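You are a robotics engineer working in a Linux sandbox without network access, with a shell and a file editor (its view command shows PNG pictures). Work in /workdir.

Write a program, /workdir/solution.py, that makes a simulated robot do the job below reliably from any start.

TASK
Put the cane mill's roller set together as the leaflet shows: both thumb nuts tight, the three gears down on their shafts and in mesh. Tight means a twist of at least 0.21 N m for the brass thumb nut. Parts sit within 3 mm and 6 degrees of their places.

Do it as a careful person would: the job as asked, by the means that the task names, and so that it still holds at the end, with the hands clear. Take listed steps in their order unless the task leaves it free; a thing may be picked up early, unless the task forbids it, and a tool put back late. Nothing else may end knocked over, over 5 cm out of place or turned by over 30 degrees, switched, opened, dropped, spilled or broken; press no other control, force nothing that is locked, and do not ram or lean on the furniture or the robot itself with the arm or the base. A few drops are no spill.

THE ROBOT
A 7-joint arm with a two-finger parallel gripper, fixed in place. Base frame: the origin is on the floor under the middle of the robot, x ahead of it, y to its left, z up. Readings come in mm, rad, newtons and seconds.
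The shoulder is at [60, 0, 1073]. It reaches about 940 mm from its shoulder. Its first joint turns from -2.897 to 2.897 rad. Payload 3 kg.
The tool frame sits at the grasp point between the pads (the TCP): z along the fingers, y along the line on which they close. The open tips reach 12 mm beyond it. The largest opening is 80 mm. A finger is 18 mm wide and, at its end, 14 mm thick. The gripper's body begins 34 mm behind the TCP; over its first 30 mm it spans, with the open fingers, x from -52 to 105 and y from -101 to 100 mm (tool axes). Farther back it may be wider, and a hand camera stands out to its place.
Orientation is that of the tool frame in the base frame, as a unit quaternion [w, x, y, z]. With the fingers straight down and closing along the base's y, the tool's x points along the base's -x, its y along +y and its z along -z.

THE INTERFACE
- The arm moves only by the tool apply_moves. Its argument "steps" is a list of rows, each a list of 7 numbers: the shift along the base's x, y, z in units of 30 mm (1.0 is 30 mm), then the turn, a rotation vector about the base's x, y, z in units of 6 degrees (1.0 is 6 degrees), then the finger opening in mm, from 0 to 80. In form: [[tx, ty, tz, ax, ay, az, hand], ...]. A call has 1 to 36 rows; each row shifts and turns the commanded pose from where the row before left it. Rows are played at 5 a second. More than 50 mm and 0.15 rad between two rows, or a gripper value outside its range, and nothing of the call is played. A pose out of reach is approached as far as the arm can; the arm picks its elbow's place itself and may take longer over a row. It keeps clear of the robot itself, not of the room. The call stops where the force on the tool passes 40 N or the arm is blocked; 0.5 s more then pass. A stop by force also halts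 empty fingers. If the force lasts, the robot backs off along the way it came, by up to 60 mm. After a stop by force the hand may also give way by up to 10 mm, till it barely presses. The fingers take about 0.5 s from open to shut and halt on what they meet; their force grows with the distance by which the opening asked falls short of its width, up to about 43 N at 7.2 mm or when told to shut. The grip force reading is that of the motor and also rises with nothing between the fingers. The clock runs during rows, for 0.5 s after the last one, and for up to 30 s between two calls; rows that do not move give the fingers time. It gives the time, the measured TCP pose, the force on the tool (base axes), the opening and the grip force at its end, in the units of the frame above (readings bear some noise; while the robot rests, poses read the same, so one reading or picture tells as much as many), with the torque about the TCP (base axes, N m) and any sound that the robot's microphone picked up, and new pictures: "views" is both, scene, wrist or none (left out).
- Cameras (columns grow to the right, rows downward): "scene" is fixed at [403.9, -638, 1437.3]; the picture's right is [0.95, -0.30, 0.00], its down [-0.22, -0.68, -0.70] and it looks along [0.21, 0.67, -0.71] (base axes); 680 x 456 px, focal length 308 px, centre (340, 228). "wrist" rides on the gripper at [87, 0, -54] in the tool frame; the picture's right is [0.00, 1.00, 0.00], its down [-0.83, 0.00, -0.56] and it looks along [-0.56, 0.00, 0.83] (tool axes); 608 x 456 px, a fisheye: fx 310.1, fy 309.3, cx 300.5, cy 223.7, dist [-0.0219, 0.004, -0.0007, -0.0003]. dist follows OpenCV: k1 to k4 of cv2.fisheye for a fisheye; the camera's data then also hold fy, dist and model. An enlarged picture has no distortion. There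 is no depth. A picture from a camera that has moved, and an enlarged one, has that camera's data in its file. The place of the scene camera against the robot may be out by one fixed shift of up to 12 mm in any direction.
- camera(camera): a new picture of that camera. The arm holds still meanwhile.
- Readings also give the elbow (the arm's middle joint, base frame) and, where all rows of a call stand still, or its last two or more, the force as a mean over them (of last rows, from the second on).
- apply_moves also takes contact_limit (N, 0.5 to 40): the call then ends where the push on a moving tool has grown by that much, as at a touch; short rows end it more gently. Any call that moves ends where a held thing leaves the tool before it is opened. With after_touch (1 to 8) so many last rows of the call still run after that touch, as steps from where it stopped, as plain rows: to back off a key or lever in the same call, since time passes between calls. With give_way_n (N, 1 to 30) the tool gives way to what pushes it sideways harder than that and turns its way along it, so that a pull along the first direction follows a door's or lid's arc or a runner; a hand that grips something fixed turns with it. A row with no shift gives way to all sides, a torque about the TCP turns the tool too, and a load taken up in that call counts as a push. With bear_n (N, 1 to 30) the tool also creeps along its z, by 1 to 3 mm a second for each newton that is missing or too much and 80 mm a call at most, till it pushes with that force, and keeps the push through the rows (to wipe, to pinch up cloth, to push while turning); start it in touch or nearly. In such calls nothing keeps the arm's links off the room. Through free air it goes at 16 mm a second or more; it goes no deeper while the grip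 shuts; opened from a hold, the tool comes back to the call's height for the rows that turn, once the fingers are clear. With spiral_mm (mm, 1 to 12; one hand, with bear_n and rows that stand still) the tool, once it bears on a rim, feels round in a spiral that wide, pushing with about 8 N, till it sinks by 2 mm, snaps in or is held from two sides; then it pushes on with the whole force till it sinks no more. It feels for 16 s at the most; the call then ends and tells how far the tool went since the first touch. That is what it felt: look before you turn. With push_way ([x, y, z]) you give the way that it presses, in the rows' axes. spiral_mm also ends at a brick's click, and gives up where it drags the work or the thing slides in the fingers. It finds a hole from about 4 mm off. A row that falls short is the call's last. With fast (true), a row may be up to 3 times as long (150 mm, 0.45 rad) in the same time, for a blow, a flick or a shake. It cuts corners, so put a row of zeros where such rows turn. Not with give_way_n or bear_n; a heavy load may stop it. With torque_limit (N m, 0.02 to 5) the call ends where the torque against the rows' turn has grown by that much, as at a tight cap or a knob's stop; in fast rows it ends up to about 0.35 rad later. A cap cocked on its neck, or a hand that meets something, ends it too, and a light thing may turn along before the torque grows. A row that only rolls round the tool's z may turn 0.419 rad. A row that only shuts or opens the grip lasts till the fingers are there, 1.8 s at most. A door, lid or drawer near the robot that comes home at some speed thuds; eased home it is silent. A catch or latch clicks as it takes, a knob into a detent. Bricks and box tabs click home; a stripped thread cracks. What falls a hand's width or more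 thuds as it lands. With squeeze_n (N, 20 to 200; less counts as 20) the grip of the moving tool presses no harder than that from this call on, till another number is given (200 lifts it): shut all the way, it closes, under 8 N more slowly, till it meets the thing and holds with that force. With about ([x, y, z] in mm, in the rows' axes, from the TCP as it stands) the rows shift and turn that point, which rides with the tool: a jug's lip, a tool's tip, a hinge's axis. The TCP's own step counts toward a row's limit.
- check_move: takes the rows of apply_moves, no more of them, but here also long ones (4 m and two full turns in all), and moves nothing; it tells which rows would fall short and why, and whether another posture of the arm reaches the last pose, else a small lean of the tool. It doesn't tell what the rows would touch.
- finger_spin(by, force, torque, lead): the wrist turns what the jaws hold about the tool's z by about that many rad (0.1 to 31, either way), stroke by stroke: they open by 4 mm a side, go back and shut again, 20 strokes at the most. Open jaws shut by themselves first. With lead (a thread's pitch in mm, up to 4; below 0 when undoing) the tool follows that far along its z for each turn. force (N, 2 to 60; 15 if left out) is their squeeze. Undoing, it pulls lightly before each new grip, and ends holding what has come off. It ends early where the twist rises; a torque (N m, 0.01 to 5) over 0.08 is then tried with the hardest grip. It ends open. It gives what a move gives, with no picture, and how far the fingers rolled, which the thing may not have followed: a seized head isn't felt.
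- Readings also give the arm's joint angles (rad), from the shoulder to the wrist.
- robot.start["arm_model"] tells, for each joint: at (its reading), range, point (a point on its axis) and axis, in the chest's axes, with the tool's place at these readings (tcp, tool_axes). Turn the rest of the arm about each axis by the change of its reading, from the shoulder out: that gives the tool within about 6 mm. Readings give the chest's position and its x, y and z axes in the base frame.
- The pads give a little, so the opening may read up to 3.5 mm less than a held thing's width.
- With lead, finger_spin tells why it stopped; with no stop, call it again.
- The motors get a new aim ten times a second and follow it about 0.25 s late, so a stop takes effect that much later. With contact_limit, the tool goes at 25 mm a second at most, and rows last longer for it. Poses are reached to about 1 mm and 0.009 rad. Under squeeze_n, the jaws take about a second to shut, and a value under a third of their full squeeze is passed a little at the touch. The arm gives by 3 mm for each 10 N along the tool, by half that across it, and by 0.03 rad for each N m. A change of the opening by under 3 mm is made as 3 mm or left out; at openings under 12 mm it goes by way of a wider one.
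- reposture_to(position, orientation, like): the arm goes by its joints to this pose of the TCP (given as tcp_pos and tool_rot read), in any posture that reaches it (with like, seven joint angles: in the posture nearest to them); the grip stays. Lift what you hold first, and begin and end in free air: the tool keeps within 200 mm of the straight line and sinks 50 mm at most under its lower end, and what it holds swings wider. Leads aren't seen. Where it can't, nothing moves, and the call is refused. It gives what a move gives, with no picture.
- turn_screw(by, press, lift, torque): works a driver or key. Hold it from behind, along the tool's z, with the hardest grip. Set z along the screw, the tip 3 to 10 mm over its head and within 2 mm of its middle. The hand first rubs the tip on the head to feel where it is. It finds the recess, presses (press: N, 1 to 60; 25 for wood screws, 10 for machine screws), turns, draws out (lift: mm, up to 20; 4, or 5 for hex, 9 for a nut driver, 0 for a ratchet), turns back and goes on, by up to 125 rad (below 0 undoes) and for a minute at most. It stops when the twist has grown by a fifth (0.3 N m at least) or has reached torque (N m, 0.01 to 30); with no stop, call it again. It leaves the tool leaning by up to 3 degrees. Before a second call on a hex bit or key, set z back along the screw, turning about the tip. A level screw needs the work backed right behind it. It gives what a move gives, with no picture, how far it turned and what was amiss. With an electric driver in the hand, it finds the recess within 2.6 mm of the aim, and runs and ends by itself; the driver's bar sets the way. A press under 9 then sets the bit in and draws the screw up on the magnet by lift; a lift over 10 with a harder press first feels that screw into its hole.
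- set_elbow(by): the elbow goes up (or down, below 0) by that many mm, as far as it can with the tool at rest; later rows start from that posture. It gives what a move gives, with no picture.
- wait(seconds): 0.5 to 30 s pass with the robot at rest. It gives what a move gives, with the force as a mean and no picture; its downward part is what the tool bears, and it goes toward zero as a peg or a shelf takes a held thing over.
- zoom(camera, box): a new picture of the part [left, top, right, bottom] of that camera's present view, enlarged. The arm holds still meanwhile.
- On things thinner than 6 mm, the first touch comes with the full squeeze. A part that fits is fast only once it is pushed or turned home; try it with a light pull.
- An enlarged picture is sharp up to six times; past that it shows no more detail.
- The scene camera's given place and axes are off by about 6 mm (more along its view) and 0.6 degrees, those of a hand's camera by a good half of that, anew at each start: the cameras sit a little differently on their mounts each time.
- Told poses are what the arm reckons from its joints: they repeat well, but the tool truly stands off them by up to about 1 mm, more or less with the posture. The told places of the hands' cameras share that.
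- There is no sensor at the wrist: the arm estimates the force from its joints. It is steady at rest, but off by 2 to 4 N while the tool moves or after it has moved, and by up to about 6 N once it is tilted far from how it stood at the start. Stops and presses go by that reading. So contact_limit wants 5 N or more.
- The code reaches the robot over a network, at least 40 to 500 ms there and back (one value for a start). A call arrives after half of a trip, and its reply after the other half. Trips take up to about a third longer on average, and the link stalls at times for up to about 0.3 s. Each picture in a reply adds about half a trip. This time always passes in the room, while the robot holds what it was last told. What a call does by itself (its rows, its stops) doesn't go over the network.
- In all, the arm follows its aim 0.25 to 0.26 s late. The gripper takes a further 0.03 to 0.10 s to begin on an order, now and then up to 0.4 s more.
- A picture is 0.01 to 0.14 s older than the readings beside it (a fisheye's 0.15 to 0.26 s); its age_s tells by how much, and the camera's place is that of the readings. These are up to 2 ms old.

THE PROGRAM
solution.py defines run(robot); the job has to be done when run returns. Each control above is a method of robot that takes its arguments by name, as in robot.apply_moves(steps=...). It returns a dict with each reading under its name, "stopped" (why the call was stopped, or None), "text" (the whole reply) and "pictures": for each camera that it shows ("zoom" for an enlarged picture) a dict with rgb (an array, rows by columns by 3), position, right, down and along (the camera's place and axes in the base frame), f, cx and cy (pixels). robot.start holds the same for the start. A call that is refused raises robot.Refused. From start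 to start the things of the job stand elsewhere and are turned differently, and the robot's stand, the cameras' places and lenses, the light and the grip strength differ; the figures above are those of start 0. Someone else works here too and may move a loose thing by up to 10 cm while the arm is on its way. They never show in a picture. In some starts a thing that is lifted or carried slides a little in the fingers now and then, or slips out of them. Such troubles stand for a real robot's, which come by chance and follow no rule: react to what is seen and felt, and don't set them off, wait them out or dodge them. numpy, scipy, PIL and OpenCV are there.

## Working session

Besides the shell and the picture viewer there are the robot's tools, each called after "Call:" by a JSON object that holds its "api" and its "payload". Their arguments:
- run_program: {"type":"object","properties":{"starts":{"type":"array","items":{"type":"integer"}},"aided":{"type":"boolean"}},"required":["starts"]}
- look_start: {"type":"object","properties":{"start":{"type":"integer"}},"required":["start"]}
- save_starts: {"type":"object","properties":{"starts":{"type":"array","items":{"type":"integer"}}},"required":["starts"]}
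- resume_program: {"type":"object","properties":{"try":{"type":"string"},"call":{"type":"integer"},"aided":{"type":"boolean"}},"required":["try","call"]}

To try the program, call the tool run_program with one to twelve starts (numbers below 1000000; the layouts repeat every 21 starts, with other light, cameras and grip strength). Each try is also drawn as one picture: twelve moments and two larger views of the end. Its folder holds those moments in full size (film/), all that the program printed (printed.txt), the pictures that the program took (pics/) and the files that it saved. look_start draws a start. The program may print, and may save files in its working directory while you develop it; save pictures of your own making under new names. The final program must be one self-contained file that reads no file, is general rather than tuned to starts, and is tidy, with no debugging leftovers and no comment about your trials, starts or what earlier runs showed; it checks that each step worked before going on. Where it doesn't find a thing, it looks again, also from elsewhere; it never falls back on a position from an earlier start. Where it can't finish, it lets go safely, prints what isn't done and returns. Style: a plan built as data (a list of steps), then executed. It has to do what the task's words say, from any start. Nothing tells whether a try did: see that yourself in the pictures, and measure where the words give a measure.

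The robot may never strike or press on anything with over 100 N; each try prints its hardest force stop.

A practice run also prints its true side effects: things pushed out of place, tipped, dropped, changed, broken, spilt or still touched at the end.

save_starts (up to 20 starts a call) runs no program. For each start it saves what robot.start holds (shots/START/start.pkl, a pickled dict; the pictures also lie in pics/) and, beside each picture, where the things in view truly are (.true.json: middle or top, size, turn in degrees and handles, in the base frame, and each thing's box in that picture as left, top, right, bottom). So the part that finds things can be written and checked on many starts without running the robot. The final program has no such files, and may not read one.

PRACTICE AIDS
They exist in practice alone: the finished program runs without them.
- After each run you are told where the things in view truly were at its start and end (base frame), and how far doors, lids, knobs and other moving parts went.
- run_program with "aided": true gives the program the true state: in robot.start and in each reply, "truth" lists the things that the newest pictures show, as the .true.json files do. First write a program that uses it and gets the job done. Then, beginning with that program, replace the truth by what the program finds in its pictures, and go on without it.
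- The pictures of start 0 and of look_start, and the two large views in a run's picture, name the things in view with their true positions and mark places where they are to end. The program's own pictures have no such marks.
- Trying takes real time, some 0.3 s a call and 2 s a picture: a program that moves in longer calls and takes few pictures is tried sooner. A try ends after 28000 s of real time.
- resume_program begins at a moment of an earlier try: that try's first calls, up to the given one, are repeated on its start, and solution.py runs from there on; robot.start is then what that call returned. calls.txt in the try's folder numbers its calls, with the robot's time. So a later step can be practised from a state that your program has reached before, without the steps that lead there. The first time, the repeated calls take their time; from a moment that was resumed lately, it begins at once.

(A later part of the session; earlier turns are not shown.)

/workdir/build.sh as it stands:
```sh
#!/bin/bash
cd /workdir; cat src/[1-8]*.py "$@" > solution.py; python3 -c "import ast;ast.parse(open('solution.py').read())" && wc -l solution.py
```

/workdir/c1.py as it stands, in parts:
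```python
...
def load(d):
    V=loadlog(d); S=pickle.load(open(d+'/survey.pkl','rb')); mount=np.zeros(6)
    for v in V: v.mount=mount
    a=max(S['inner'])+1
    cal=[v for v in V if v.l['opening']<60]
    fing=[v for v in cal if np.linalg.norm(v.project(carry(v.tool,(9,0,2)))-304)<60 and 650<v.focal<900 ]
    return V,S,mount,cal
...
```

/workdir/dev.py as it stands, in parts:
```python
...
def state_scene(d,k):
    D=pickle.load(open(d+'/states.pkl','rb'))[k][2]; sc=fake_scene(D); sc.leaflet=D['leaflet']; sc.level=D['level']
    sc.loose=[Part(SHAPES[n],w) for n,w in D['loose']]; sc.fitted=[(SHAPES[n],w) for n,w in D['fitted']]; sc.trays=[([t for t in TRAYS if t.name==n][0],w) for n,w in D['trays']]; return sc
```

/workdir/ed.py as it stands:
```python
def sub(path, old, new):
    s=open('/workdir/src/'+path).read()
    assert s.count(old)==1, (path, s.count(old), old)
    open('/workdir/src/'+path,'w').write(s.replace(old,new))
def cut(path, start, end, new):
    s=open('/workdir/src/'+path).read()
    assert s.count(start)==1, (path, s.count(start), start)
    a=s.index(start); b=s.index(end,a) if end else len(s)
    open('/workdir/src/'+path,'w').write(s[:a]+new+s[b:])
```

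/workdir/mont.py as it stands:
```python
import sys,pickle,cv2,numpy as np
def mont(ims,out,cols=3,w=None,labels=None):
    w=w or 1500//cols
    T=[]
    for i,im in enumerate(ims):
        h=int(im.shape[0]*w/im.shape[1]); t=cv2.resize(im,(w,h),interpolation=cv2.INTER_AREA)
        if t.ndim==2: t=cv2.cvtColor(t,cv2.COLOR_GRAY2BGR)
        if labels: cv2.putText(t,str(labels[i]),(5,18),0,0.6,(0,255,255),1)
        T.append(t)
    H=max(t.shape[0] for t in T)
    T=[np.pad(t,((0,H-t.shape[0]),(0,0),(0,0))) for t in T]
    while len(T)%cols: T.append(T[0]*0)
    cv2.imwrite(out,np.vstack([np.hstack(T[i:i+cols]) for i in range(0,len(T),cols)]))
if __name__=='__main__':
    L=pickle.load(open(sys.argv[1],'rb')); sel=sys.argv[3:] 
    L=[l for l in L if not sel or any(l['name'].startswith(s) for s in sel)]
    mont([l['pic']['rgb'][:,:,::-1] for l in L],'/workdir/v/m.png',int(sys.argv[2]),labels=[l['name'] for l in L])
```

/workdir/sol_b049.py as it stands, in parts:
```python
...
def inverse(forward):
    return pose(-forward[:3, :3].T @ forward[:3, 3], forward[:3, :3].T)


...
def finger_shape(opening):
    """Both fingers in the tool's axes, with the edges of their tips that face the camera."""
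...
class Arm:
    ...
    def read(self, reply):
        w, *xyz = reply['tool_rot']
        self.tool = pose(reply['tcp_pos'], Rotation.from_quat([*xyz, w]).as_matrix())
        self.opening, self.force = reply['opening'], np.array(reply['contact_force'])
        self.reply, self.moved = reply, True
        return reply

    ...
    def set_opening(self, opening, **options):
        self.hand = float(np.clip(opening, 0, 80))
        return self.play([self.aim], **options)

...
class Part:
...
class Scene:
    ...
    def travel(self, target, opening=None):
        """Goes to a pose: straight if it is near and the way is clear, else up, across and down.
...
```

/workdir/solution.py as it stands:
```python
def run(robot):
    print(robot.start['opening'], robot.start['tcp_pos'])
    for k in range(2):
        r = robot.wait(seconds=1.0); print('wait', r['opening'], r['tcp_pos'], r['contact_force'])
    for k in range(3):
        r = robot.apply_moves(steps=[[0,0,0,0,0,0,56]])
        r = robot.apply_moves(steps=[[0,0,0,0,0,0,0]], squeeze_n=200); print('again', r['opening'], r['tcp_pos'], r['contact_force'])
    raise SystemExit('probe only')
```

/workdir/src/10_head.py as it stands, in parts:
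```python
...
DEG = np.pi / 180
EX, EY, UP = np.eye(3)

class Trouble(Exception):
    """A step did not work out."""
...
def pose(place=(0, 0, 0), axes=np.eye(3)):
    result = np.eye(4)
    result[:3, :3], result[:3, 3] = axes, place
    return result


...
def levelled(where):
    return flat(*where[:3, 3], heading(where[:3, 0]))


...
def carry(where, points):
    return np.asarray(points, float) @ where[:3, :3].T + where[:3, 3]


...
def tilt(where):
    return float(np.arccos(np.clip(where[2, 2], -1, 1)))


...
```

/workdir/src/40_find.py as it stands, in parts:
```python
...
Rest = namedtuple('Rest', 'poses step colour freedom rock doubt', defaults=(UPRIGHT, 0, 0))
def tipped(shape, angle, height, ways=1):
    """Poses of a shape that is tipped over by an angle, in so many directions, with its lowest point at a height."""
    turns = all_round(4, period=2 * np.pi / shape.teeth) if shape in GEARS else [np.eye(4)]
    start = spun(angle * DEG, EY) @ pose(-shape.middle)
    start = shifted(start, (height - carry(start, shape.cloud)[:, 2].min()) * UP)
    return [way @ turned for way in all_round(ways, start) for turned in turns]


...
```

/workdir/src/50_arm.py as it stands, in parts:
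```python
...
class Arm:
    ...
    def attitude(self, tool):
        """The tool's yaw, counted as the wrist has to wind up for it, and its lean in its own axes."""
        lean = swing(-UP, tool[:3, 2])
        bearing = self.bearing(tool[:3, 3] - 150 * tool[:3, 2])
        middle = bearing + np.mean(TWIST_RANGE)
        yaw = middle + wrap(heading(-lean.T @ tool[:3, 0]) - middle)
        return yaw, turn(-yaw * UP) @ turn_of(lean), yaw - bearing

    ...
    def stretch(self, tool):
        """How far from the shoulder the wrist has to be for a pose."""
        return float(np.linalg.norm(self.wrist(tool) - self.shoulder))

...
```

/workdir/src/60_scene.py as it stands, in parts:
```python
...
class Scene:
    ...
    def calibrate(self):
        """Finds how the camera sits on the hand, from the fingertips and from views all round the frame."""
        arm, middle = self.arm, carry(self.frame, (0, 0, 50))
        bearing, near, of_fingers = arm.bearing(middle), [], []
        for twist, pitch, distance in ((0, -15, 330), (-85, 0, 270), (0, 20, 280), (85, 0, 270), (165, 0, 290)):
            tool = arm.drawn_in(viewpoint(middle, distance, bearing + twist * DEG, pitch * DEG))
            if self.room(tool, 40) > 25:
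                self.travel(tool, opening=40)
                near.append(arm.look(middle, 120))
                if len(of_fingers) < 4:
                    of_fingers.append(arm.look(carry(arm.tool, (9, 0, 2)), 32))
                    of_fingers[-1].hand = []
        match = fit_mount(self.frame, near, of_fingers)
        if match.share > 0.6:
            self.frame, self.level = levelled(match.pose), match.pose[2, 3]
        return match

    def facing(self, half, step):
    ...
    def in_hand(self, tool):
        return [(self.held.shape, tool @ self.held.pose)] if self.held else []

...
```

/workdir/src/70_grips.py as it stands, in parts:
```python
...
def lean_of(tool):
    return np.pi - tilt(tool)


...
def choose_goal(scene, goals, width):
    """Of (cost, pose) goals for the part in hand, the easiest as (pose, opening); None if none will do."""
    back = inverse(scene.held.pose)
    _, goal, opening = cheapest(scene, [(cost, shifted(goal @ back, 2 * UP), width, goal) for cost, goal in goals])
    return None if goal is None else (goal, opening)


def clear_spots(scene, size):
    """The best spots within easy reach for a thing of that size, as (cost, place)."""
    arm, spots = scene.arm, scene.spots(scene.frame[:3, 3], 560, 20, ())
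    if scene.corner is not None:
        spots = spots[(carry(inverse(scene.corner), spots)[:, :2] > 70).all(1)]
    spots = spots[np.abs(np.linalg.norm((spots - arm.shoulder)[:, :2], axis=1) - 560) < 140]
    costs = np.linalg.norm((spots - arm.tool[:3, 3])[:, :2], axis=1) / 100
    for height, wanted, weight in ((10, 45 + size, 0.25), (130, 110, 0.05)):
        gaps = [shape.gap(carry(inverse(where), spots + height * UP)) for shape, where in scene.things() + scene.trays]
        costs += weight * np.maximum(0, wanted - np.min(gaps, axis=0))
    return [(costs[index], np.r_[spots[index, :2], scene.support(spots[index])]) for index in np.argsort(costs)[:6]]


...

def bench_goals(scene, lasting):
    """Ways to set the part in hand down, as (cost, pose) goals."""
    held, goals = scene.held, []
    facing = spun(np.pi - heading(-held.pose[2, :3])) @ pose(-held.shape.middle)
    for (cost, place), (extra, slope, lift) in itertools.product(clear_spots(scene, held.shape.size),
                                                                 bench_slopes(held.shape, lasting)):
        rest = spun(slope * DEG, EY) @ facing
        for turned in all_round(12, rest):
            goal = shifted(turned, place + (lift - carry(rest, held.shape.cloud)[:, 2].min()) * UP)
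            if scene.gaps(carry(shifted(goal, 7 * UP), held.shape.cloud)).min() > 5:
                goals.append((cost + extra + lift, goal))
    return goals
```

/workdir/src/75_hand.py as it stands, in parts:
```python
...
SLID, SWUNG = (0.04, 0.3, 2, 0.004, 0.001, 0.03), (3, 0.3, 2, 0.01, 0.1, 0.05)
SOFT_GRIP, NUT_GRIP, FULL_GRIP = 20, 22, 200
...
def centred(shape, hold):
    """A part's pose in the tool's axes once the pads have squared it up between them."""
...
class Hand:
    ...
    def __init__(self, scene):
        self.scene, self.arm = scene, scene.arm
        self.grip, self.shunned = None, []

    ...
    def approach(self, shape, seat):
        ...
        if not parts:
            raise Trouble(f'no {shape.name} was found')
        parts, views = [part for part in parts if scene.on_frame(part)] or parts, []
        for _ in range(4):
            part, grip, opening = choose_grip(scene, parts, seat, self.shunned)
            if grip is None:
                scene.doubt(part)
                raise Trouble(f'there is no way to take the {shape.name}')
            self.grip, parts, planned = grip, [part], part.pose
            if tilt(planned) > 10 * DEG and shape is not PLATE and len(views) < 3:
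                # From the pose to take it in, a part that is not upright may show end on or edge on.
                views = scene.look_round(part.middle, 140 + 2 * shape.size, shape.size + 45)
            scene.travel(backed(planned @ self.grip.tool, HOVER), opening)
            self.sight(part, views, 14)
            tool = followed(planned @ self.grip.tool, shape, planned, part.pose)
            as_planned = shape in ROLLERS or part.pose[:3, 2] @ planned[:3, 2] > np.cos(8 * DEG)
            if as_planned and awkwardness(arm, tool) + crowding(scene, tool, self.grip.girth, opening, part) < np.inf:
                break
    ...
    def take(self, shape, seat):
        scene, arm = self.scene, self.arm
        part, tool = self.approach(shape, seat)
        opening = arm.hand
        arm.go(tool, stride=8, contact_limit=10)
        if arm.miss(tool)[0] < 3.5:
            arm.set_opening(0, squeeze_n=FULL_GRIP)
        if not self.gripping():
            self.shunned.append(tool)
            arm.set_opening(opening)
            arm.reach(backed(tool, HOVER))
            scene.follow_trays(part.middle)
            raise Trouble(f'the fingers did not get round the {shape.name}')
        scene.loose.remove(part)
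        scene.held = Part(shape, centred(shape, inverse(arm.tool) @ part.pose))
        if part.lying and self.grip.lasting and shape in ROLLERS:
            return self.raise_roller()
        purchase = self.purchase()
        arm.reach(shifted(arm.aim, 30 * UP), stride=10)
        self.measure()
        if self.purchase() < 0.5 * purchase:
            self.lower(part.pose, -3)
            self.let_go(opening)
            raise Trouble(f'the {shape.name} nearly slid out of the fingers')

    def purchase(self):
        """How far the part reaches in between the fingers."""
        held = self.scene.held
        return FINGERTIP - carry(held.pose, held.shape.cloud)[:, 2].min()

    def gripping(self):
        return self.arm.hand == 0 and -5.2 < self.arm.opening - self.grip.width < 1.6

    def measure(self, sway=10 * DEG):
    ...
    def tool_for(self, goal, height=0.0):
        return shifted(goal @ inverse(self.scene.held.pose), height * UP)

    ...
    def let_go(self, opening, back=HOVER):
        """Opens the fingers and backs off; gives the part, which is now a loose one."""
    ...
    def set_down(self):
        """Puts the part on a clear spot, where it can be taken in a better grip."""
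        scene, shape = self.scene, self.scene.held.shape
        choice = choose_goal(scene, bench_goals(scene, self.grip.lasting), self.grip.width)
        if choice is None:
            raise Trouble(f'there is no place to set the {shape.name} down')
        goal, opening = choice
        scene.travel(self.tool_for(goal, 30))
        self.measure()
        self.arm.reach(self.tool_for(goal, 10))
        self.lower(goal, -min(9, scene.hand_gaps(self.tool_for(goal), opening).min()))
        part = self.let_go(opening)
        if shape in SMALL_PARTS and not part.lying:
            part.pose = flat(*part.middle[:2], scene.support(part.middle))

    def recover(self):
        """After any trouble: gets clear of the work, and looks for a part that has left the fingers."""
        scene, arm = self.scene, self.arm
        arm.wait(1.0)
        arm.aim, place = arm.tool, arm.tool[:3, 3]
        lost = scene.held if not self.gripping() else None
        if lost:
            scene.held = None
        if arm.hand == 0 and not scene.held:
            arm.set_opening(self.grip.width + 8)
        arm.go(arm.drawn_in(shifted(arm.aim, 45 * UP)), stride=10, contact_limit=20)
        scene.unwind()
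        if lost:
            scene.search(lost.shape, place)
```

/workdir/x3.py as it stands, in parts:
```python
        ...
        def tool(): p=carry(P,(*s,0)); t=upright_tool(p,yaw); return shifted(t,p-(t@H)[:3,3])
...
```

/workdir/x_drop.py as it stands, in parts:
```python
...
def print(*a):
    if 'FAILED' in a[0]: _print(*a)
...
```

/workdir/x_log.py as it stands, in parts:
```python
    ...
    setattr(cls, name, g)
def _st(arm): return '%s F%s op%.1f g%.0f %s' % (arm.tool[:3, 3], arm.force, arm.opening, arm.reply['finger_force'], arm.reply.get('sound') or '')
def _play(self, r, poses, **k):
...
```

```bash
cd /workdir; python3 - <<'E'
from ed import sub
sub('75_hand.py', "self.grip, self.shunned = None, []", "self.grip, self.attempted, self.shunned = None, [], []")
sub('75_hand.py', "            self.grip, parts, planned = grip, [part], part.pose\n",
 "            self.grip, self.attempted, parts, planned = grip, [part.pose @ grip.tool], [part], part.pose\n")
sub('75_hand.py', """            arm.set_opening(0, squeeze_n=FULL_GRIP)
        if not self.gripping():
            self.shunned.append(tool)
""", """            self.shut(opening)
        if not self.gripping():
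""")
sub('75_hand.py', """        scene.loose.remove(part)
        scene.held = Part(shape, centred(shape, inverse(arm.tool) @ part.pose))
""", """        scene.loose.remove(part)
        scene.held, self.attempted = Part(shape, centred(shape, inverse(arm.tool) @ part.pose)), []
""")
sub('75_hand.py', '''    def purchase(self):''', '''    def shut(self, opening):
        """Shuts the fingers, and does so again while a roller that is taken askew has not come square."""
        self.arm.set_opening(0, squeeze_n=FULL_GRIP)
        for _ in range(3):
            if self.grip.width + 1 < self.arm.opening < self.grip.girth + 1:
                self.arm.set_opening(opening)
                self.arm.set_opening(0)

    def purchase(self):''')
sub('75_hand.py', """        return self.arm.hand == 0 and -5.2 < self.arm.opening - self.grip.width < 1.6
""", """        width, girth = self.grip.width, self.grip.girth
        return self.arm.hand == 0 and -5.2 < self.arm.opening - width < 1.6 + (girth - width) / 4
""")
sub('75_hand.py', "bench_goals(scene, self.grip.lasting), self.grip.width)", "bench_goals(scene, self.grip.lasting, self.shunned), self.grip.width)")
sub('75_hand.py', """        goal, opening = choice
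        scene.travel(self.tool_for(goal, 30))
""", """        goal, opening = choice
        self.attempted = [self.tool_for(goal)]
        scene.travel(self.tool_for(goal, 30))
""")
sub('75_hand.py', """        part = self.let_go(opening)
        if shape in SMALL_PARTS""", """        part, self.attempted = self.let_go(opening), []
        if shape in SMALL_PARTS""")
sub('75_hand.py', '''gets clear of the work, and looks for a part that has left the fingers."""
        scene, arm = self.scene, self.arm
''', '''shuns the pose attempted, gets clear, and looks for a part that has left the fingers."""
        scene, arm = self.scene, self.arm
        self.shunned, self.attempted = self.shunned + self.attempted, []
''')
sub('70_grips.py', '''def clear_spots(scene, size):
    """The best spots within easy reach for a thing of that size, as (cost, place)."""''',
'''def clear_spots(scene, size, shunned):
    """The best spots within easy reach for a thing of that size, as (cost, place), away from the shunned tool poses."""''')
sub('70_grips.py', '''    for height, wanted, weight in ((10''', '''    costs += sum(5 * (np.linalg.norm((spots - tool[:3, 3])[:, :2], axis=1) < 90) for tool in shunned)
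    for height, wanted, weight in ((10''')
sub('70_grips.py', "def bench_goals(scene, lasting):", "def bench_goals(scene, lasting, shunned):")
sub('70_grips.py', "clear_spots(scene, held.shape.size),", "clear_spots(scene, held.shape.size, shunned),")
E
cat src/30_vision.py src/40_find.py
```

```text
# ---------------------------------------------------------------- pictures and edge matching

HAND_CAMERA = pose((87, 0, -54), np.array([[0, 1, 0], [-0.8269, 0, -0.5623], [-0.5623, 0, 0.8269]]).T)


class View:
    """An enlarged picture of the hand camera.  `mount` holds how that sits off its told place."""

    def __init__(self, picture, mount, tool, opening):
        self.rgb = np.ascontiguousarray(picture['rgb'])
        self.height, self.width = self.rgb.shape[:2]
        self.focal, self.centre = float(picture['f']), np.array([picture['cx'], picture['cy']]) - 0.5
        self.mount, self.tool, self.fingers = mount, tool, finger_shape(round(opening, 1))
        self.hand = [(self.fingers, tool), (PALM, tool)]
        self.fields, self.extents, self.placed = {}, {}, (None, None)

    @property
    def camera(self):
        if self.placed[0] != tuple(self.mount):
            self.placed = tuple(self.mount), self.tool @ HAND_CAMERA @ pose(self.mount[:3], turn(self.mount[3:]))
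        return self.placed[1]

    @property
    def eye(self):
        return self.camera[:3, 3]

    def project(self, points):
        local = (points - self.eye) @ self.camera[:3, :3]
        return local[..., :2] / np.maximum(local[..., 2:], 1e-3) * self.focal + self.centre

    def spread(self, points, shifts):
        """Columns and rows of all points under all shifts."""
        lens = np.array([[self.focal, 0, 0], [0, self.focal, 0], [*self.centre, 1]])
        fixed, moved = ((part @ self.camera[:3, :3] @ lens).T.astype(np.float32) for part in (points - self.eye, shifts))
        column, row, depth = (fixed[k] + moved[k, :, None] for k in range(3))
        depth = np.maximum(depth, 1)
        return column / depth, row / depth

    def scale(self, point):
        """Pixels to the millimetre at a point."""
        return self.focal / max(np.linalg.norm(point - self.eye), 1.0)

    def shows(self, points, blockers=(), border=4):
        """Which points lie in the picture, clear of the hand and of the (shape, pose) blockers."""
        pixels = self.project(points)
        shown = (pixels > border).all(1) & (pixels < (self.width - border, self.height - border)).all(1)
        low, high = pixels.min(0, initial=1e9), pixels.max(0, initial=-1e9)
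        for shape, where in [*blockers, *self.hand]:
            near, far = self.extent(shape, where)
            if (low < far).all() and (high > near).all():
                back = inverse(where)
                shown &= ~shape.hides(carry(back, points), carry(back, self.eye), 1.0)
        return shown

    def extent(self, shape, where):
        """The corners of the part of the picture that a thing covers."""
        key = shape, where.tobytes()
        if key not in self.extents:
            pixels = self.project(carry(where, shape.cloud))
            self.extents[key] = pixels.min(0) - 25, pixels.max(0) + 25
        return self.extents[key]

    @functools.lru_cache(maxsize=9)
    def tones(self):
        return cv2.GaussianBlur(np.sqrt(self.rgb.astype(np.float32) / 255), (0, 0), 0.9)

    def paint(self, colour):
        """A map of where the picture is green, brass, red or dark."""
        if colour not in self.fields:
            tones = np.log(cv2.GaussianBlur(self.tones(), (0, 0), 1.0) + 0.02)
            red, green, blue = cv2.split(tones)
            mask = {'green': (green - red > 0.05) & (green - blue > 0.10),
                    'brass': (green - blue > 0.22) & (red - green > -0.03),
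                    'red': (red - green > 0.33) & (green - blue < 0.1),
                    'dark': green < np.percentile(green[::8, ::8], 85) - 0.12}[colour]
            self.fields[colour] = mask.astype(np.uint8)
        return self.fields[colour]

    def field(self, blur):
        """Direction of the edges as (cos, sin) of twice their normal's angle, faded where they are faint."""
        blur = float(np.clip(2 ** (round(2 * np.log2(max(blur, 0.1))) / 2), 0.7, 11.3))
        if blur not in self.fields:
            tones = cv2.GaussianBlur(self.tones(), (0, 0), 0.4 * blur)
            across, down = (cv2.Sobel(tones, cv2.CV_32F, *way) / 8 for way in ((1, 0), (0, 1)))
            tensor = np.dstack([(across * across).sum(2), (down * down).sum(2), (across * down).sum(2)])
            xx, yy, xy = cv2.split(cv2.GaussianBlur(tensor, (0, 0), 0.7 * blur))
            total = xx + yy + cv2.GaussianBlur(xx + yy, (0, 0), 4 * blur) * 0.25 + (0.008 / np.sqrt(blur)) ** 2
            self.fields[blur] = as_bytes(np.dstack([xx - yy, 2 * xy]) / total[..., None])
        return self.fields[blur]

    def grain(self):
        """Like `field`, for the finest lines however faint."""
        if 'grain' not in self.fields:
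            grey = self.tones().mean(2)
            grey = grey - cv2.GaussianBlur(grey, (0, 0), 2.5)
            across, down = (cv2.Sobel(grey, cv2.CV_32F, *way) / 8 for way in ((1, 0), (0, 1)))
            xx, yy, xy = cv2.split(cv2.GaussianBlur(np.dstack([across ** 2, down ** 2, across * down]), (0, 0), 2))
            ways = np.dstack([xx - yy, 2 * xy]) / (xx + yy + 1e-6)[..., None]
            self.fields['grain'] = as_bytes(cv2.GaussianBlur(ways, (0, 0), 2))
        return self.fields['grain']

    def normals(self, points, tangents):
        pixels = self.project(points)
        along = unit(self.project(points + 0.1 * tangents) - pixels)
        return pixels, np.stack([-along[..., 1], along[..., 0]], -1)

    def edge_offsets(self, pixels, normals, reach):
        """How far along each normal the best edge of that direction lies, and whether there is one."""
        steps = span(reach + 1.5, 0.5)
        line = pixels[:, None] + normals[:, None] * steps[None, :, None]
        aside = normals[:, None, ::-1] * (1, -1)
        left, right = (sample(self.tones(), line + side * aside) for side in (-1, 1))
        profile = (left + right) / 2
        rise = np.linalg.norm(profile[:, 2:] - profile[:, :-2], axis=2)
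        skew = np.linalg.norm(right - left, axis=2)[:, 1:-1] / 2
        steps = steps[1:-1]
        peak = (rise[:, 1:-1] >= rise[:, :-2]) & (rise[:, 1:-1] > rise[:, 2:]) & (rise > 1.8 * skew)[:, 1:-1]
        merit = np.sqrt(rise[:, 1:-1]) * np.exp(-0.5 * (steps[1:-1] / reach) ** 2) * peak
        row, best = np.arange(len(pixels)), merit.argmax(1) + 1
        before, top, after = (rise[row, best + k] for k in (-1, 0, 1))
        exact = steps[best] + 0.25 * (before - after) / np.minimum(before - 2 * top + after, -1e-6)
        return exact, peak[row, best - 1] & (top > 0.007)


def as_bytes(values):
    """Values from -1 to 1, packed round 128."""
    return (128.5 + 127 * values).astype(np.uint8)


def sample(image, pixels):
    pixels = np.clip(pixels, -1e4, 1e4).astype(np.float32)
    return cv2.remap(image, pixels[..., 0], pixels[..., 1], cv2.INTER_LINEAR)


def painted(views, points, colour, shifts=np.zeros((1, 3)), blockers=()):
    """Under each shift, the share of the points in view that have the colour."""
    hits, count = np.zeros(len(shifts)), 0
    for view in views:
        shown = points[view.shows(points, blockers)]
        if len(shown):
            hits += cv2.remap(view.paint(colour), *view.spread(shown, shifts), cv2.INTER_LINEAR).sum(1)
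            count += len(shown)
    return hits / max(count, 1)


def agreement(shape, views, start, shifts, step, blockers, of_grain=False):
    """Under each shift, how well the directions of the shape's edges agree with the pictures."""
    total, count = np.zeros(len(shifts)), 0
    for view in views:
        points, tangents = (part[::1 + (step > 3)] for part in shape.edges(start, view.eye))
        shown = view.shows(points, blockers)
        if shown.sum() >= 8:
            _, normals = view.normals(points[shown], tangents[shown])
            field = view.grain() if of_grain else view.field(0.6 * step * view.scale(start[:3, 3]))
            found = cv2.remap(field, *view.spread(points[shown], shifts), cv2.INTER_LINEAR, borderValue=(128, 128))
            wanted = np.c_[normals[:, 0] ** 2 - normals[:, 1] ** 2, 2 * normals[:, 0] * normals[:, 1]] / 127
            total += (found.reshape(len(shifts), -1) - np.float32(128)) @ wanted.ravel().astype(np.float32)
            count += shown.sum() + 0.2 * (~shown).sum()
    return total / max(count, 1)


def scan(shape, views, starts, shifts, step, blockers=()):
    """Scores of all start poses (rows) under all shifts (columns)."""
    scores = np.zeros((len(starts), len(shifts)))
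    for row, start in enumerate(starts):
        scores[row] = agreement(shape, views, start, shifts, step, blockers)
        if shape.grain and step > 2:
            scores[row] = 0.7 * scores[row] + 0.3 * agreement(shape.grain, views, start, shifts, step, blockers, True)
        for colour, points in shape.patches if step > 3 else ():
            scores[row] -= 0.5 * (1 - painted(views, carry(start, points), colour, shifts, blockers))
    return scores


def best_of(shape, views, starts, shifts, step, blockers=()):
    scores = scan(shape, views, starts, shifts, step, blockers)
    row, column = np.unravel_index(scores.argmax(), scores.shape)
    return shifted(starts[row], shifts[column]), scores[row, column]


Match = namedtuple('Match', 'pose share count')
FREE = (20, 20, 20, 0.5, 0.5, 0.5)
ANY_LEVEL = (20, 20, 20, 0.002, 0.002, 0.5)
UPRIGHT = (20, 20, 3, 0.002, 0.002, 0.5)
ON_LEVEL = (20, 20, 1.0, 0.002, 0.002, 0.5)
RESTING = (20, 20, 0.1, 0.0005, 0.0005, 0.5)


def edge_equations(shape, where, view, reach, blockers):
    """For each edge point in view: its place, the direction in which it is measured, and its miss in mm."""
    points, tangents = shape.edges(where, view.eye)
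    shown = view.shows(points, blockers)
    points, tangents = points[shown], tangents[shown]
    if len(points) < 4:
        return None
    pixels, normals = view.normals(points, tangents)
    offsets, found = view.edge_offsets(pixels, normals, max(1.5, reach * view.scale(where[:3, 3])))
    slope = np.stack([((view.project(points + 0.1 * axis) - pixels) * normals).sum(1) for axis in np.eye(3)], 1) * 10
    size = np.linalg.norm(slope, axis=1)
    return points, slope / size[:, None], np.where(found, offsets / size, 1e3), 1 / np.median(size)


def fit(shape, start, views, freedom=ON_LEVEL, reach=2.0, blockers=(), axes=np.eye(3), of_fingers=()):
    """Moves a pose till the shape's edges lie on those of the pictures.

    `freedom` tells how far it may be off along and about `axes`.  Given views of
    the fingers, the camera's mount is adjusted as well.
    """
    where, moved = start.copy(), np.zeros(6)
    mount = of_fingers[0].mount if of_fingers else None
    stiffness = 1 / np.r_[freedom, (5, 5, 5, 0.007, 0.007, 0.007) if mount is not None else (1e-6,) * 6] ** 2
    share, count = 0.0, 0
    for window in [*np.geomspace(max(reach, 0.6), 0.6, 6), 0.6, 0.5]:
        normal, pull, hits, count = np.diag(stiffness), np.zeros(12), 0, 0
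        pull[:6] -= stiffness[:6] * moved
        if mount is not None:
            pull[6:] -= stiffness[6:] * mount
        for view in [*views, *of_fingers]:
            own = view in of_fingers
            equations = edge_equations(*((view.fingers, view.tool) if own else (shape, where)), view, window, blockers)
            if equations is None:
                continue
            points, slope, miss, pixel = equations
            camera = view.camera
            rows = np.hstack([slope @ axes, np.cross(points - where[:3, 3], slope) @ axes,
                              -slope @ camera[:3, :3], -np.cross(points - camera[:3, 3], slope) @ camera[:3, :3]])
            if own:
                rows[:, :6] = 0
            blur = max(0.5 * window, 0.7 * pixel)
            weight = (miss < 999) / (1 + (miss / blur) ** 2) ** 2 / (0.25 if own else max(0.5, 1.5 * pixel)) ** 2
            normal += rows.T @ (rows * weight[:, None])
            pull += rows.T @ (weight * miss)
            hits += (np.abs(miss) < max(0.45, pixel)).sum()
            count += len(miss)
        change = np.linalg.solve(normal, pull)
        moved += change[:6]
        where = pose(where[:3, 3] + axes @ change[:3], turn(axes @ change[3:6]) @ where[:3, :3])
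        if mount is not None:
            mount += change[6:]
        share = hits / max(count, 1)
    return Match(where, share, count)


def turns_of(shape, where, half, step):
    """The pose turned about its own axis, unless the shape is round."""
    if shape.period is None:
        return [where]
    return [where @ spun(angle) for angle in span(min(half, shape.period / 2), step)]


def rocks_of(shape, where, half, step):
    """The pose tipped to all sides about the shape's middle."""
    return [where @ pose(shape.middle) @ pose(axes=turn(way)) @ pose(-shape.middle) for way in square_grid(half, step)]


def locate(shape, guess, views, within=6.0, yaw=0.1, freedom=ON_LEVEL, blockers=(), heights=(0,), rock=0.0):
    """Searches round a guess and fits the best candidate."""
    size = np.linalg.norm(shape.points[:, :2], axis=1).max()
    step = max(1.0, within / (4 if rock else 12))
    while True:
        heights = span(within, step) if rock else heights
        shifts = np.vstack([square_grid(within, step) + height * UP for height in heights])
        turning = min(1.3 * step / size, 6 * DEG)
        if rock:
            guess, _ = best_of(shape, views, rocks_of(shape, guess, rock, rock / 2), shifts, step, blockers)
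        guess, _ = best_of(shape, views, turns_of(shape, guess, yaw, turning), shifts, step, blockers)
        if step == 1.0:
            return fit(shape, guess, views, freedom, 1.5, blockers)
        within, step, heights, rock = 2 * step, max(1.0, step / 2.5), (0,), rock / 2.5
        yaw = yaw if size < 40 else 2 * turning


# ---------------------------------------------------------------- finding things on the table

def spots_with(colour, views, spots, height, within):
    """The spots near which the colour shows at that height in at least half of the views of them."""
    hits, count = np.zeros(len(spots)), np.zeros(len(spots))
    points = spots + height * UP
    for view in views:
        shown = np.flatnonzero(view.shows(points))
        column, row = (part.astype(int) for part in view.spread(points[shown], square_grid(within, within)))
        hits[shown] += view.paint(colour)[row.clip(0, view.height - 1), column.clip(0, view.width - 1)].max(0)
        count[shown] += 1
    return spots[(hits > 0) & (2 * hits >= count)]


def views_of(views, point, count=3):
    """The views that show a point best."""
    column = point + np.outer((0, 40), UP)
    for border in (70, 30, 4):
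        chosen = [view for view in views if view.shows(column, border=border).all()]
        if len(chosen) >= min(2, count):
            break
    return sorted(chosen, key=lambda view: -view.scale(point))[:count]


def hunt(shape, rests, views, spots, step, count, blockers=(), eyes=3):
    """The likeliest poses of a shape that lies in one of the `rests` on one of the spots."""
    scores, choices = np.full(len(spots), -1.0), np.zeros(len(spots), int)
    _, tiles = np.unique(np.floor(spots[:, :2] / (24 * step)), axis=0, return_inverse=True)
    for tile in np.unique(tiles):
        inside = np.flatnonzero(tiles.ravel() == tile)
        middle = spots[inside].mean(0)
        seen = views_of(views, middle, eyes)
        if seen:
            table = scan(shape, seen, [shifted(rest, middle) for rest in rests], spots[inside] - middle, step, blockers)
            scores[inside], choices[inside] = table.max(0), table.argmax(0)
    found = []
    while len(found) < count and scores.size and scores.max() > 0:
        best = scores.argmax()
        found.append((shifted(rests[choices[best]], spots[best]), scores[best]))
        scores[np.linalg.norm(spots - spots[best], axis=1) < max(20, 4 * step)] = -1
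    return found


def all_round(count, start=np.eye(4), period=2 * np.pi):
    return [spun(angle) @ start for angle in np.arange(count) * period / count]


def spots_near(middle, reach, step):
    grid = square_grid(reach, step)
    return grid[np.linalg.norm(grid, axis=1) <= reach] + middle


def frame_in(views, spots):
    guesses = hunt(FRAME, all_round(72), views, spots_with('green', views, spots, BASE_TOP, 20), 5, 3)
    matches = [locate(FRAME, guess @ turned, views_of(views, guess[:3, 3], 1), 25, 0.1, ANY_LEVEL, heights=(-12, 0, 12))
               for guess, _ in guesses for turned in (np.eye(4), spun(np.pi))]
    return max((match for match in matches if match.share > 0.62 and match.count > 150),
               key=lambda match: match.share, default=None)


def fit_mount(frame, views, of_fingers):
    """Adjusts the camera's mount till the views agree on the frame and on the fingertips."""
    mount, points = views[0].mount, FRAME.points[::9]
    marks = [view.project(carry(locate(FRAME, frame, [view], 20, 0.05, ANY_LEVEL).pose, points)) for view in views]

    def misses(values):
        mount[:] = values[4:]
        placed = carry(flat(*values[:4]), points)
        return np.concatenate([(view.project(placed) - mark).ravel() / view.scale(values[:3])
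                               for view, mark in zip(views, marks)] + [mount / (4, 4, 4, 0.006, 0.006, 0.006)])

    values = least_squares(misses, np.r_[frame[:3, 3], heading(frame[:3, 0]), mount], loss='soft_l1').x
    depths = span(7, 0.5)
    scores = sum(scan(view.fingers, [view], [view.tool], np.outer(depths, view.tool[:3, 2]), 0.8) for view in of_fingers)
    depth = depths[scores.argmax()]
    mount[:] = values[4:] - np.r_[depth * HAND_CAMERA[2, :3], 0, 0, 0]
    frame = shifted(flat(*values[:4]), depth * UP)
    for reach in (2.5, 1):
        match = fit(FRAME, frame, views, ANY_LEVEL, reach, of_fingers=of_fingers)
        frame = match.pose
    return match


# Where a search starts from and how finely, how far the part may lie off that, and how much its merit is to be doubted.
Rest = namedtuple('Rest', 'poses step colour freedom rock doubt', defaults=(UPRIGHT, 0, 0))


def tipped(shape, angle, height, ways=1):
    """Poses of a shape that is tipped over by an angle, in so many directions, with its lowest point at a height."""
    turns = all_round(4, period=2 * np.pi / shape.teeth) if shape in GEARS else [np.eye(4)]
    start = spun(angle * DEG, EY) @ pose(-shape.middle)
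    start = shifted(start, (height - carry(start, shape.cloud)[:, 2].min()) * UP)
    return [way @ turned for way in all_round(ways, start) for turned in turns]


@functools.cache
def rests_of(shape):
    """The ways in which a part may rest on the table or in a tray: first the usual one, then aslant or tipped over."""
    if shape is PLATE:
        return [Rest(all_round(60, pose((0, 0, 12))), 8, 'green', (20, 20, 8, 0.08, 0.08, 0.5), 8 * DEG)]
    if shape in ROLLERS:
        lying = [turned for lean, rise in ((88, 6), (103, 6), (82, 17)) for turned in all_round(
            30, pose((0, 0, shape.radius + rise)) @ spun(lean * DEG, EY) @ pose(-shape.middle))]
        return [Rest([pose((0, 0, 2))], 3.5, None), Rest(lying, 4, None, FREE, 12 * DEG)]
    step, colour = (2.5, 'dark') if shape in GEARS else (2, 'brass')
    return [Rest(tipped(shape, 0, 3), step, colour),
            Rest(tipped(shape, 180, 3), step, colour, doubt=0.02),
            Rest(tipped(shape, 0, 7) + tipped(shape, 180, 7), step, colour, FREE, 36 * DEG, 0.13),
            Rest([start for angle in (55, 90, 125) for start in tipped(shape, angle, 3, 12)], step, colour, FREE, 24 * DEG, 0.13)]


def reversals(shape, where):
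    """A pose, and the pose end for end if the shape then looks much the same."""
    if shape is PLATE:
        return [where, where @ spun(np.pi)]
    if shape in ROLLERS and tilt(where) > 45 * DEG:
        return [where, where @ pose((0, 0, JOURNAL + BARREL_TOP)) @ spun(np.pi, EY)]
    return [where]


def merit(shape, match, views, blockers, least=30):
    """How well a fitted pose explains the pictures, from 0 to 1; 0 if too few of its edge points show."""
    if match.count < least:
        return 0.0
    steps = (1, 2.5) if shape.grain else (1,)
    scores = [scan(shape, views, [match.pose], np.zeros((1, 3)), step, blockers)[0, 0] for step in steps]
    return float(match.share + np.mean(scores)) / 2


def doubt_of(shape, rest, where, views, table):
    """What speaks against an unusual pose.  It has to touch the ground, and edge on it would fit any two lines."""
    foot = carry(where, shape.cloud)[:, 2].min() - table
    facing = max(abs(unit(view.eye - where[:3, 3]) @ where[:3, 2]) for view in views)
    return rest.doubt if not rest.doubt or -3 < foot < TRAY_FLOOR + 3 and facing > 0.27 else 1.0


def sightings(shape, rest, views, spots, count, blockers):
    """The fitted poses of a shape's likeliest places, each with its merit."""
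    if rest.colour:
        spots = spots_with(rest.colour, views, spots, carry(rest.poses[0], shape.middle)[2], shape.size / 8)
    found = []
    for guess, _ in hunt(shape, rest.poses, views, spots, rest.step, count, blockers, 1 if rest.freedom is FREE else 3):
        seen = views_of(views, carry(guess, shape.middle))
        for start in reversals(shape, guess) if seen else ():
            match = locate(shape, start, seen, rest.step * (3.5 if rest.rock else 2), 0.1 if shape is PLATE else np.pi,
                           rest.freedom, blockers, rock=rest.rock)
            doubt = doubt_of(shape, rest, match.pose, seen, spots[0, 2])
            found.append((merit(shape, match, seen, blockers) - doubt, match.pose))
    return found


def readings(shape, last, views, within, blockers, table):
    """The fitted poses of a shape near the pose that it had last, each with its merit in the newest view.

    A small part may have come to rest in any of its ways.
    """
    rests = rests_of(shape)
    starts = [(rests[-1 if tilt(last) > 45 * DEG else 0], last)]
    if shape in SMALL_PARTS:
        starts = [(rests[-1]._replace(rock=12 * DEG), last)]
        spot = np.r_[carry(last, shape.middle)[:2], carry(last, shape.cloud)[:, 2].min() - 3]
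        for rest in rests:
            poses = [shifted(start, spot) for start in rest.poses]
            starts.append((rest, best_of(shape, views, poses, square_grid(within, 2), 2.5, blockers)[0]))
    found = []
    for rest, start in starts:
        match = locate(shape, start, views, within, 0.15 if shape is PLATE else np.pi, rest.freedom, blockers,
                       rock=rest.rock * (1 if rest.doubt else 0.5))
        doubt = doubt_of(shape, rest, match.pose, views, table)
        found.append((merit(shape, match, views[-1:], blockers) - doubt, shape, match.pose))
    return found


def overlap(one, other):
    """Whether two (shape, pose) things would fill the same space."""
    return any((shape.gap(carry(inverse(where) @ there, inside.cloud)) < 1).mean() > 0.15
               for (shape, where), (inside, there) in ((one, other), (other, one)))
```

```bash
cd /workdir; ./build.sh; python3 - <<'E'
import ast,re,collections
src=open('solution.py').read(); t=ast.parse(src)
loads=collections.Counter()
for n in ast.walk(t):
    if isinstance(n,ast.Name) and isinstance(n.ctx,ast.Load): loads[n.id]+=1
    if isinstance(n,ast.Attribute) and isinstance(n.ctx,ast.Load): loads[n.attr]+=1
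for n in ast.walk(t):
    if isinstance(n,(ast.FunctionDef,ast.ClassDef)) and not loads[n.name] and not n.name.startswith('__'): print('unused def',n.name)
    if isinstance(n,ast.Attribute) and isinstance(n.ctx,ast.Store) and not loads[n.attr]: print('unused attr',n.attr)
for n in t.body:
    if isinstance(n,ast.Assign):
        for m in ast.walk(n):
            if isinstance(m,ast.Name) and isinstance(m.ctx,ast.Store) and not loads[m.id]: print('unused const',m.id)
for f in ast.walk(t):
    if isinstance(f,ast.FunctionDef):
        used={m.id for m in ast.walk(f) if isinstance(m,ast.Name) and isinstance(m.ctx,ast.Load)}
        for m in ast.walk(f):
            if isinstance(m,ast.Name) and isinstance(m.ctx,ast.Store) and m.id not in used and m.id!='_': print('unused local',f.name,m.id)
        for a in f.args.args:
            if a.arg not in used and a.arg!='self': print('unused arg',f.name,a.arg)
print(max(map(len,src.split('\n'))), [i+1 for i,l in enumerate(src.split('\n')) if len(l)>124])
print(re.findall(r'open\(|pickle|truth|import \w+',src))
E
grep -n "calibrate\|\.force\b" solution.py; cat dev.py | head -60
```

```text
2156 solution.py
unused def run
unused attr force
unused const EX
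unused arg take_stock step
unused arg withdraw step
130 [752, 1253, 1447, 1672, 1684]
['import functools', 'import itertools', 'import namedtuple', 'import cv2', 'import numpy', 'import least_squares', 'import Rotation']
856:        self.opening, self.force = reply['opening'], np.array(reply['contact_force'])
1062:    def calibrate(self):
1975:        scene.calibrate()
"dev helpers: load the library, draw overlays"
import glob,pickle,sys,os
src=''.join(open(f).read() for f in sorted(glob.glob('/workdir/src/[1-8]*.py')))
exec(compile(src,'lib','exec'))
from mont import mont
np.set_printoptions(precision=2,suppress=True,linewidth=170)
def oldview(l,mount):
    p=l['pic']; A=np.array([p['right'],p['down'],p['along']]).T; R=turn(turn_of(A@HAND_CAMERA[:3,:3].T))
    t=pose((np.array(p['position'])-R@HAND_CAMERA[:3,3]+l['p'])/2,R)
    v=View(p,np.zeros(6) if mount is None else mount,t,l.get('opening',80)); v.name=l['name']; return v
def overlay(v,items,gain=True):
    im=(np.sqrt(v.rgb[:,:,::-1]/255.)*255).astype(np.uint8).copy()
    for k,(s,w) in enumerate(items):
        P,T=s.edges(w,v.eye); P=P[v.shows(P)]
        for u in v.project(P): cv2.circle(im,(int(u[0]*8),int(u[1]*8)),11,[(0,0,255),(255,0,0),(0,255,255),(255,0,255)][k%4],-1,cv2.LINE_AA,3)
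    return im
def show(w): return '[%.2f %.2f %.2f] yaw %.1f tilt %.1f'%(*w[:3,3],heading(w[:3,0])/DEG,tilt(w)/DEG)
SHAPES={s.name:s for s in globals().values() if isinstance(s,Shape)}
def loadlog(d):
    out=[]
    for i,l in enumerate(pickle.load(open(d+'/log.pkl','rb'))):
        c=l['tool']@HAND_CAMERA
        v=View(dict(rgb=cv2.imdecode(l['jpg'],1),f=l['f'],cx=l['c'][0],cy=l['c'][1],position=c[:3,3]),l['mount'],l['tool'],l['opening'])
        v.l=l; v.name=str(i); out.append(v)
    return out
def oldsurvey(s):
    L=pickle.load(open('/workdir/runs/%s_start%d/log.pkl'%('008' if s<10 else '009',s),'rb'))
    T={}
    for l in L:
        for t in l['truth'] or []: T[(t['name'],tuple(np.round(np.array(t['centre'])/8)))]=t
    return [oldview(l,None) for l in L if l['name'][0]=='z'],list(T.values())
ALL=[s for s in range(20) if s!=12]
def survey(s):
    d='/workdir/runs/%s_start%d'%('019' if s in (1,8) or s>=10 else '018',s)
    V=loadlog(d); S=pickle.load(open(d+'/survey.pkl','rb')); mount=S['mount'].copy()
    for v in V: v.mount=mount
    if '018' in d:
        c='/workdir/runs/018_start%d/recal.pkl'%s
        if not os.path.exists(c):
            cal=[v for v in V if v.l['opening']<60]; fing=cal[1:8:2][:4]; near=[v for v in cal if v not in fing]
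            for v in fing: v.hand=[]
            mount[:]=0; m=fit_mount(S['frame'],near,fing); print(s,show(m.pose),m.share); pickle.dump((mount,levelled(m.pose)),open(c,'wb'))
        mount[:],S['frame']=pickle.load(open(c,'rb'))
    T={}
    for t in S['truth']:
        if not any(n==t['name'] and np.linalg.norm(np.subtract(t['centre'],x['centre']))<8 for (n,_),x in T.items()): T[(t['name'],len(T))]=t
    S['truth']=list(T.values()); S['inner']=[V[i] for i in S['inner']]; S['outer']=[V[i] for i in S['outer']]; S['all']=V; S['mount']=mount
    return S
def fake_scene(S):
    arm=Arm.__new__(Arm); arm.shoulder=S['shoulder']; arm.mount=S['mount']; sc=Scene(arm); sc.frame=S['frame']; sc.level=sc.frame[2,3]; sc.corner=S['corner']; sc.wall=S['wall']; return sc
def stored_scene(s):
    D=pickle.load(open('/workdir/sc/%d.pkl'%s,'rb')); sc=fake_scene(dict(D,mount=np.zeros(6))); sc.leaflet=D['leaflet']
    sc.loose=[Part(SHAPES[n],w) for n,w in D['loose']]; sc.trays=[([t for t in TRAYS if t.name==n][0],w) for n,w in D['trays']]; return sc
def state_scene(d,k):
    D=pickle.load(open(d+'/states.pkl','rb'))[k][2]; sc=fake_scene(D); sc.leaflet=D['leaflet']; sc.level=D['level']
    sc.loose=[Part(SHAPES[n],w) for n,w in D['loose']]; sc.fitted=[(SHAPES[n],w) for n,w in D['fitted']]; sc.trays=[([t for t in TRAYS if t.name==n][0],w) for n,w in D['trays']]; return sc
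```

```bash
cd /workdir; export OMP_NUM_THREADS=1 OPENBLAS_NUM_THREADS=1; python3 - <<'E'
import glob,pickle
out=[]
for d in sorted(glob.glob('runs/04[1-9]_start*')):
    try: L=pickle.load(open(d+'/log.pkl','rb'))
    except Exception: continue
    for l in L[:25]:
        if l['opening']<60:
            f=[x[2] for x in l['fits'] if x[0]=='frame']
            if f: out.append((round(f[-1],2),d[5:])); break
print(len(out),sorted(out)[:8])
E
for n in 752 1253 1447 1672 1684; do sed -n ${n}p solution.py; done
```

```text
70 [(np.float64(0.84), '049_start612'), (np.float64(0.84), '049_start622'), (np.float64(0.85), '048_start410'), (np.float64(0.86), '041_start317'), (np.float64(0.86), '045_start520'), (np.float64(0.87), '044_start500'), (np.float64(0.87), '045_start521'), (np.float64(0.88), '041_start316')]
            Rest([start for angle in (55, 90, 125) for start in tipped(shape, angle, 3, 12)], step, colour, FREE, 24 * DEG, 0.13)]
        low = min(carry(where, shape.cloud)[:, 2].min() for shape, where in self.in_hand(tool) + [(finger_shape(30.0), tool)])
    """Of (cost, tool, width, payload) options, the easiest as (cost, payload, opening); its cost is infinite if none will do."""
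        matches = [fit(held.shape, guess, [view], freedom, 2, axes=axes) for guess, freedom in ((slid, SLID), (swung, SWUNG))]
        """Tips a lying roller up over its foot, then lets it swing in a soft grip till it hangs in line with the fingers."""
```

```bash
cd /workdir; export OMP_NUM_THREADS=1 OPENBLAS_NUM_THREADS=1; python3 - <<'E'
from ed import sub
sub('75_hand.py', """        width, girth = self.grip.width, self.grip.girth
        return self.arm.hand == 0 and -5.2 < self.arm.opening - width < 1.6 + (girth - width) / 4
""", """        arm, grip = self.arm, self.grip
        return arm.hand == 0 and -5.2 < arm.opening - grip.width < 1.6 + (grip.girth - grip.width) / 4
""")
sub('10_head.py', "EX, EY, UP = np.eye(3)", "EY, UP = np.eye(3)[1:]")
sub('50_arm.py', """        self.opening, self.force = reply['opening'], np.array(reply['contact_force'])
        self.reply, self.moved = reply, True
""", """        self.opening, self.reply, self.moved = reply['opening'], reply, True
""")
sub('60_scene.py', """        if match.share > 0.6:
            self.frame, self.level = levelled(match.pose), match.pose[2, 3]
        return match
""", """        if match.share < 0.6:
            arm.mount[:] = 0
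            raise Trouble('the views of the frame do not agree')
        self.frame, self.level = levelled(match.pose), match.pose[2, 3]
""")
sub('40_find.py', """    return [Rest(tipped(shape, 0, 3), step, colour),""", """    sideways = [start for angle in (55, 90, 125) for start in tipped(shape, angle, 3, 12)]
    return [Rest(tipped(shape, 0, 3), step, colour),""")
sub('40_find.py', "Rest([start for angle in (55, 90, 125) for start in tipped(shape, angle, 3, 12)], step,", "Rest(sideways, step,")
sub('60_scene.py', """        low = min(carry(where, shape.cloud)[:, 2].min() for shape, where in self.in_hand(tool) + [(finger_shape(30.0), tool)])
""", """        load = self.in_hand(tool) + [(finger_shape(30.0), tool)]
        low = min(carry(where, shape.cloud)[:, 2].min() for shape, where in load)
""")
sub('70_grips.py', "the easiest as (cost, payload, opening); its cost is infinite if none will do.", "the easiest as (cost, payload, opening), which may cost infinity.")
sub('75_hand.py', """        matches = [fit(held.shape, guess, [view], freedom, 2, axes=axes) for guess, freedom in ((slid, SLID), (swung, SWUNG))]
""", """        matches = [fit(held.shape, guess, [view], freedom, 2, axes=axes)
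                   for guess, freedom in ((slid, SLID), (swung, SWUNG))]
""")
sub('75_hand.py', "then lets it swing in a soft grip till it hangs in line with the fingers.", "then lets it swing in a soft grip till it is in line with the fingers.")
E
sed -i 's/arm\.force/np.array(arm.reply["contact_force"])/; s/s\.force/np.array(s.reply["contact_force"])/' x_log.py; grep -n "contact_force" x_log.py | cut -c1-150
./build.sh; cat > c61.py <<'E'
from dev import *
sc=state_scene('runs/049_start623',11)
L=pickle.load(open('runs/049_start623/log.pkl','rb'))
t=L[142]['tool']; f=L[142]['fits'][-1][1]
sc.arm.tool=L[141]['tool']; sc.loose=[]
sc.held=Part(SMALL_GEAR,inverse(t)@f)
sh=[]
for k in range(4):
    g,op=choose_goal(sc,bench_goals(sc,False,sh),50)
    tool=g@inverse(sc.held.pose); sh.append(tool)
    print(tool[:3,3],'lean %.0f twist %.0f stretch %.0f'%(lean_of(tool)/DEG,sc.arm.attitude(tool)[2]/DEG,sc.arm.stretch(tool)),tilt(g)/DEG)
E
python3 c61.py
```

```text
23:def _st(arm): return '%s F%s op%.1f g%.0f %s' % (arm.tool[:3, 3], np.array(arm.reply["contact_force"]), arm.opening, arm.reply['finger_force'], arm
48:    if a > 1 and s.hand == 0: return '%s F%s M%s op%.1f g%.0f miss %.1f %s' % (s.tool[:3, 3], np.array(s.reply["contact_force"]), np.array(s.reply[
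52:_KNOWN = ('clock','tcp_pos','tool_rot','contact_force','mean force','moment','opening','finger_force','joint angles','elbow','chest position','ches
2159 solution.py
[182.58 493.38 781.16] lean 37 twist -86 stretch 423 93.0
[ 24.66 685.57 779.16] lean 37 twist -70 stretch 570 93.0
[490.42 306.88 779.16] lean 37 twist -105 stretch 481 93.0
[242.58 433.38 781.16] lean 37 twist -78 stretch 372 93.0
```

```bash
cd /workdir; cp solution.py sol_final1.py
```

```text
(no output)
```

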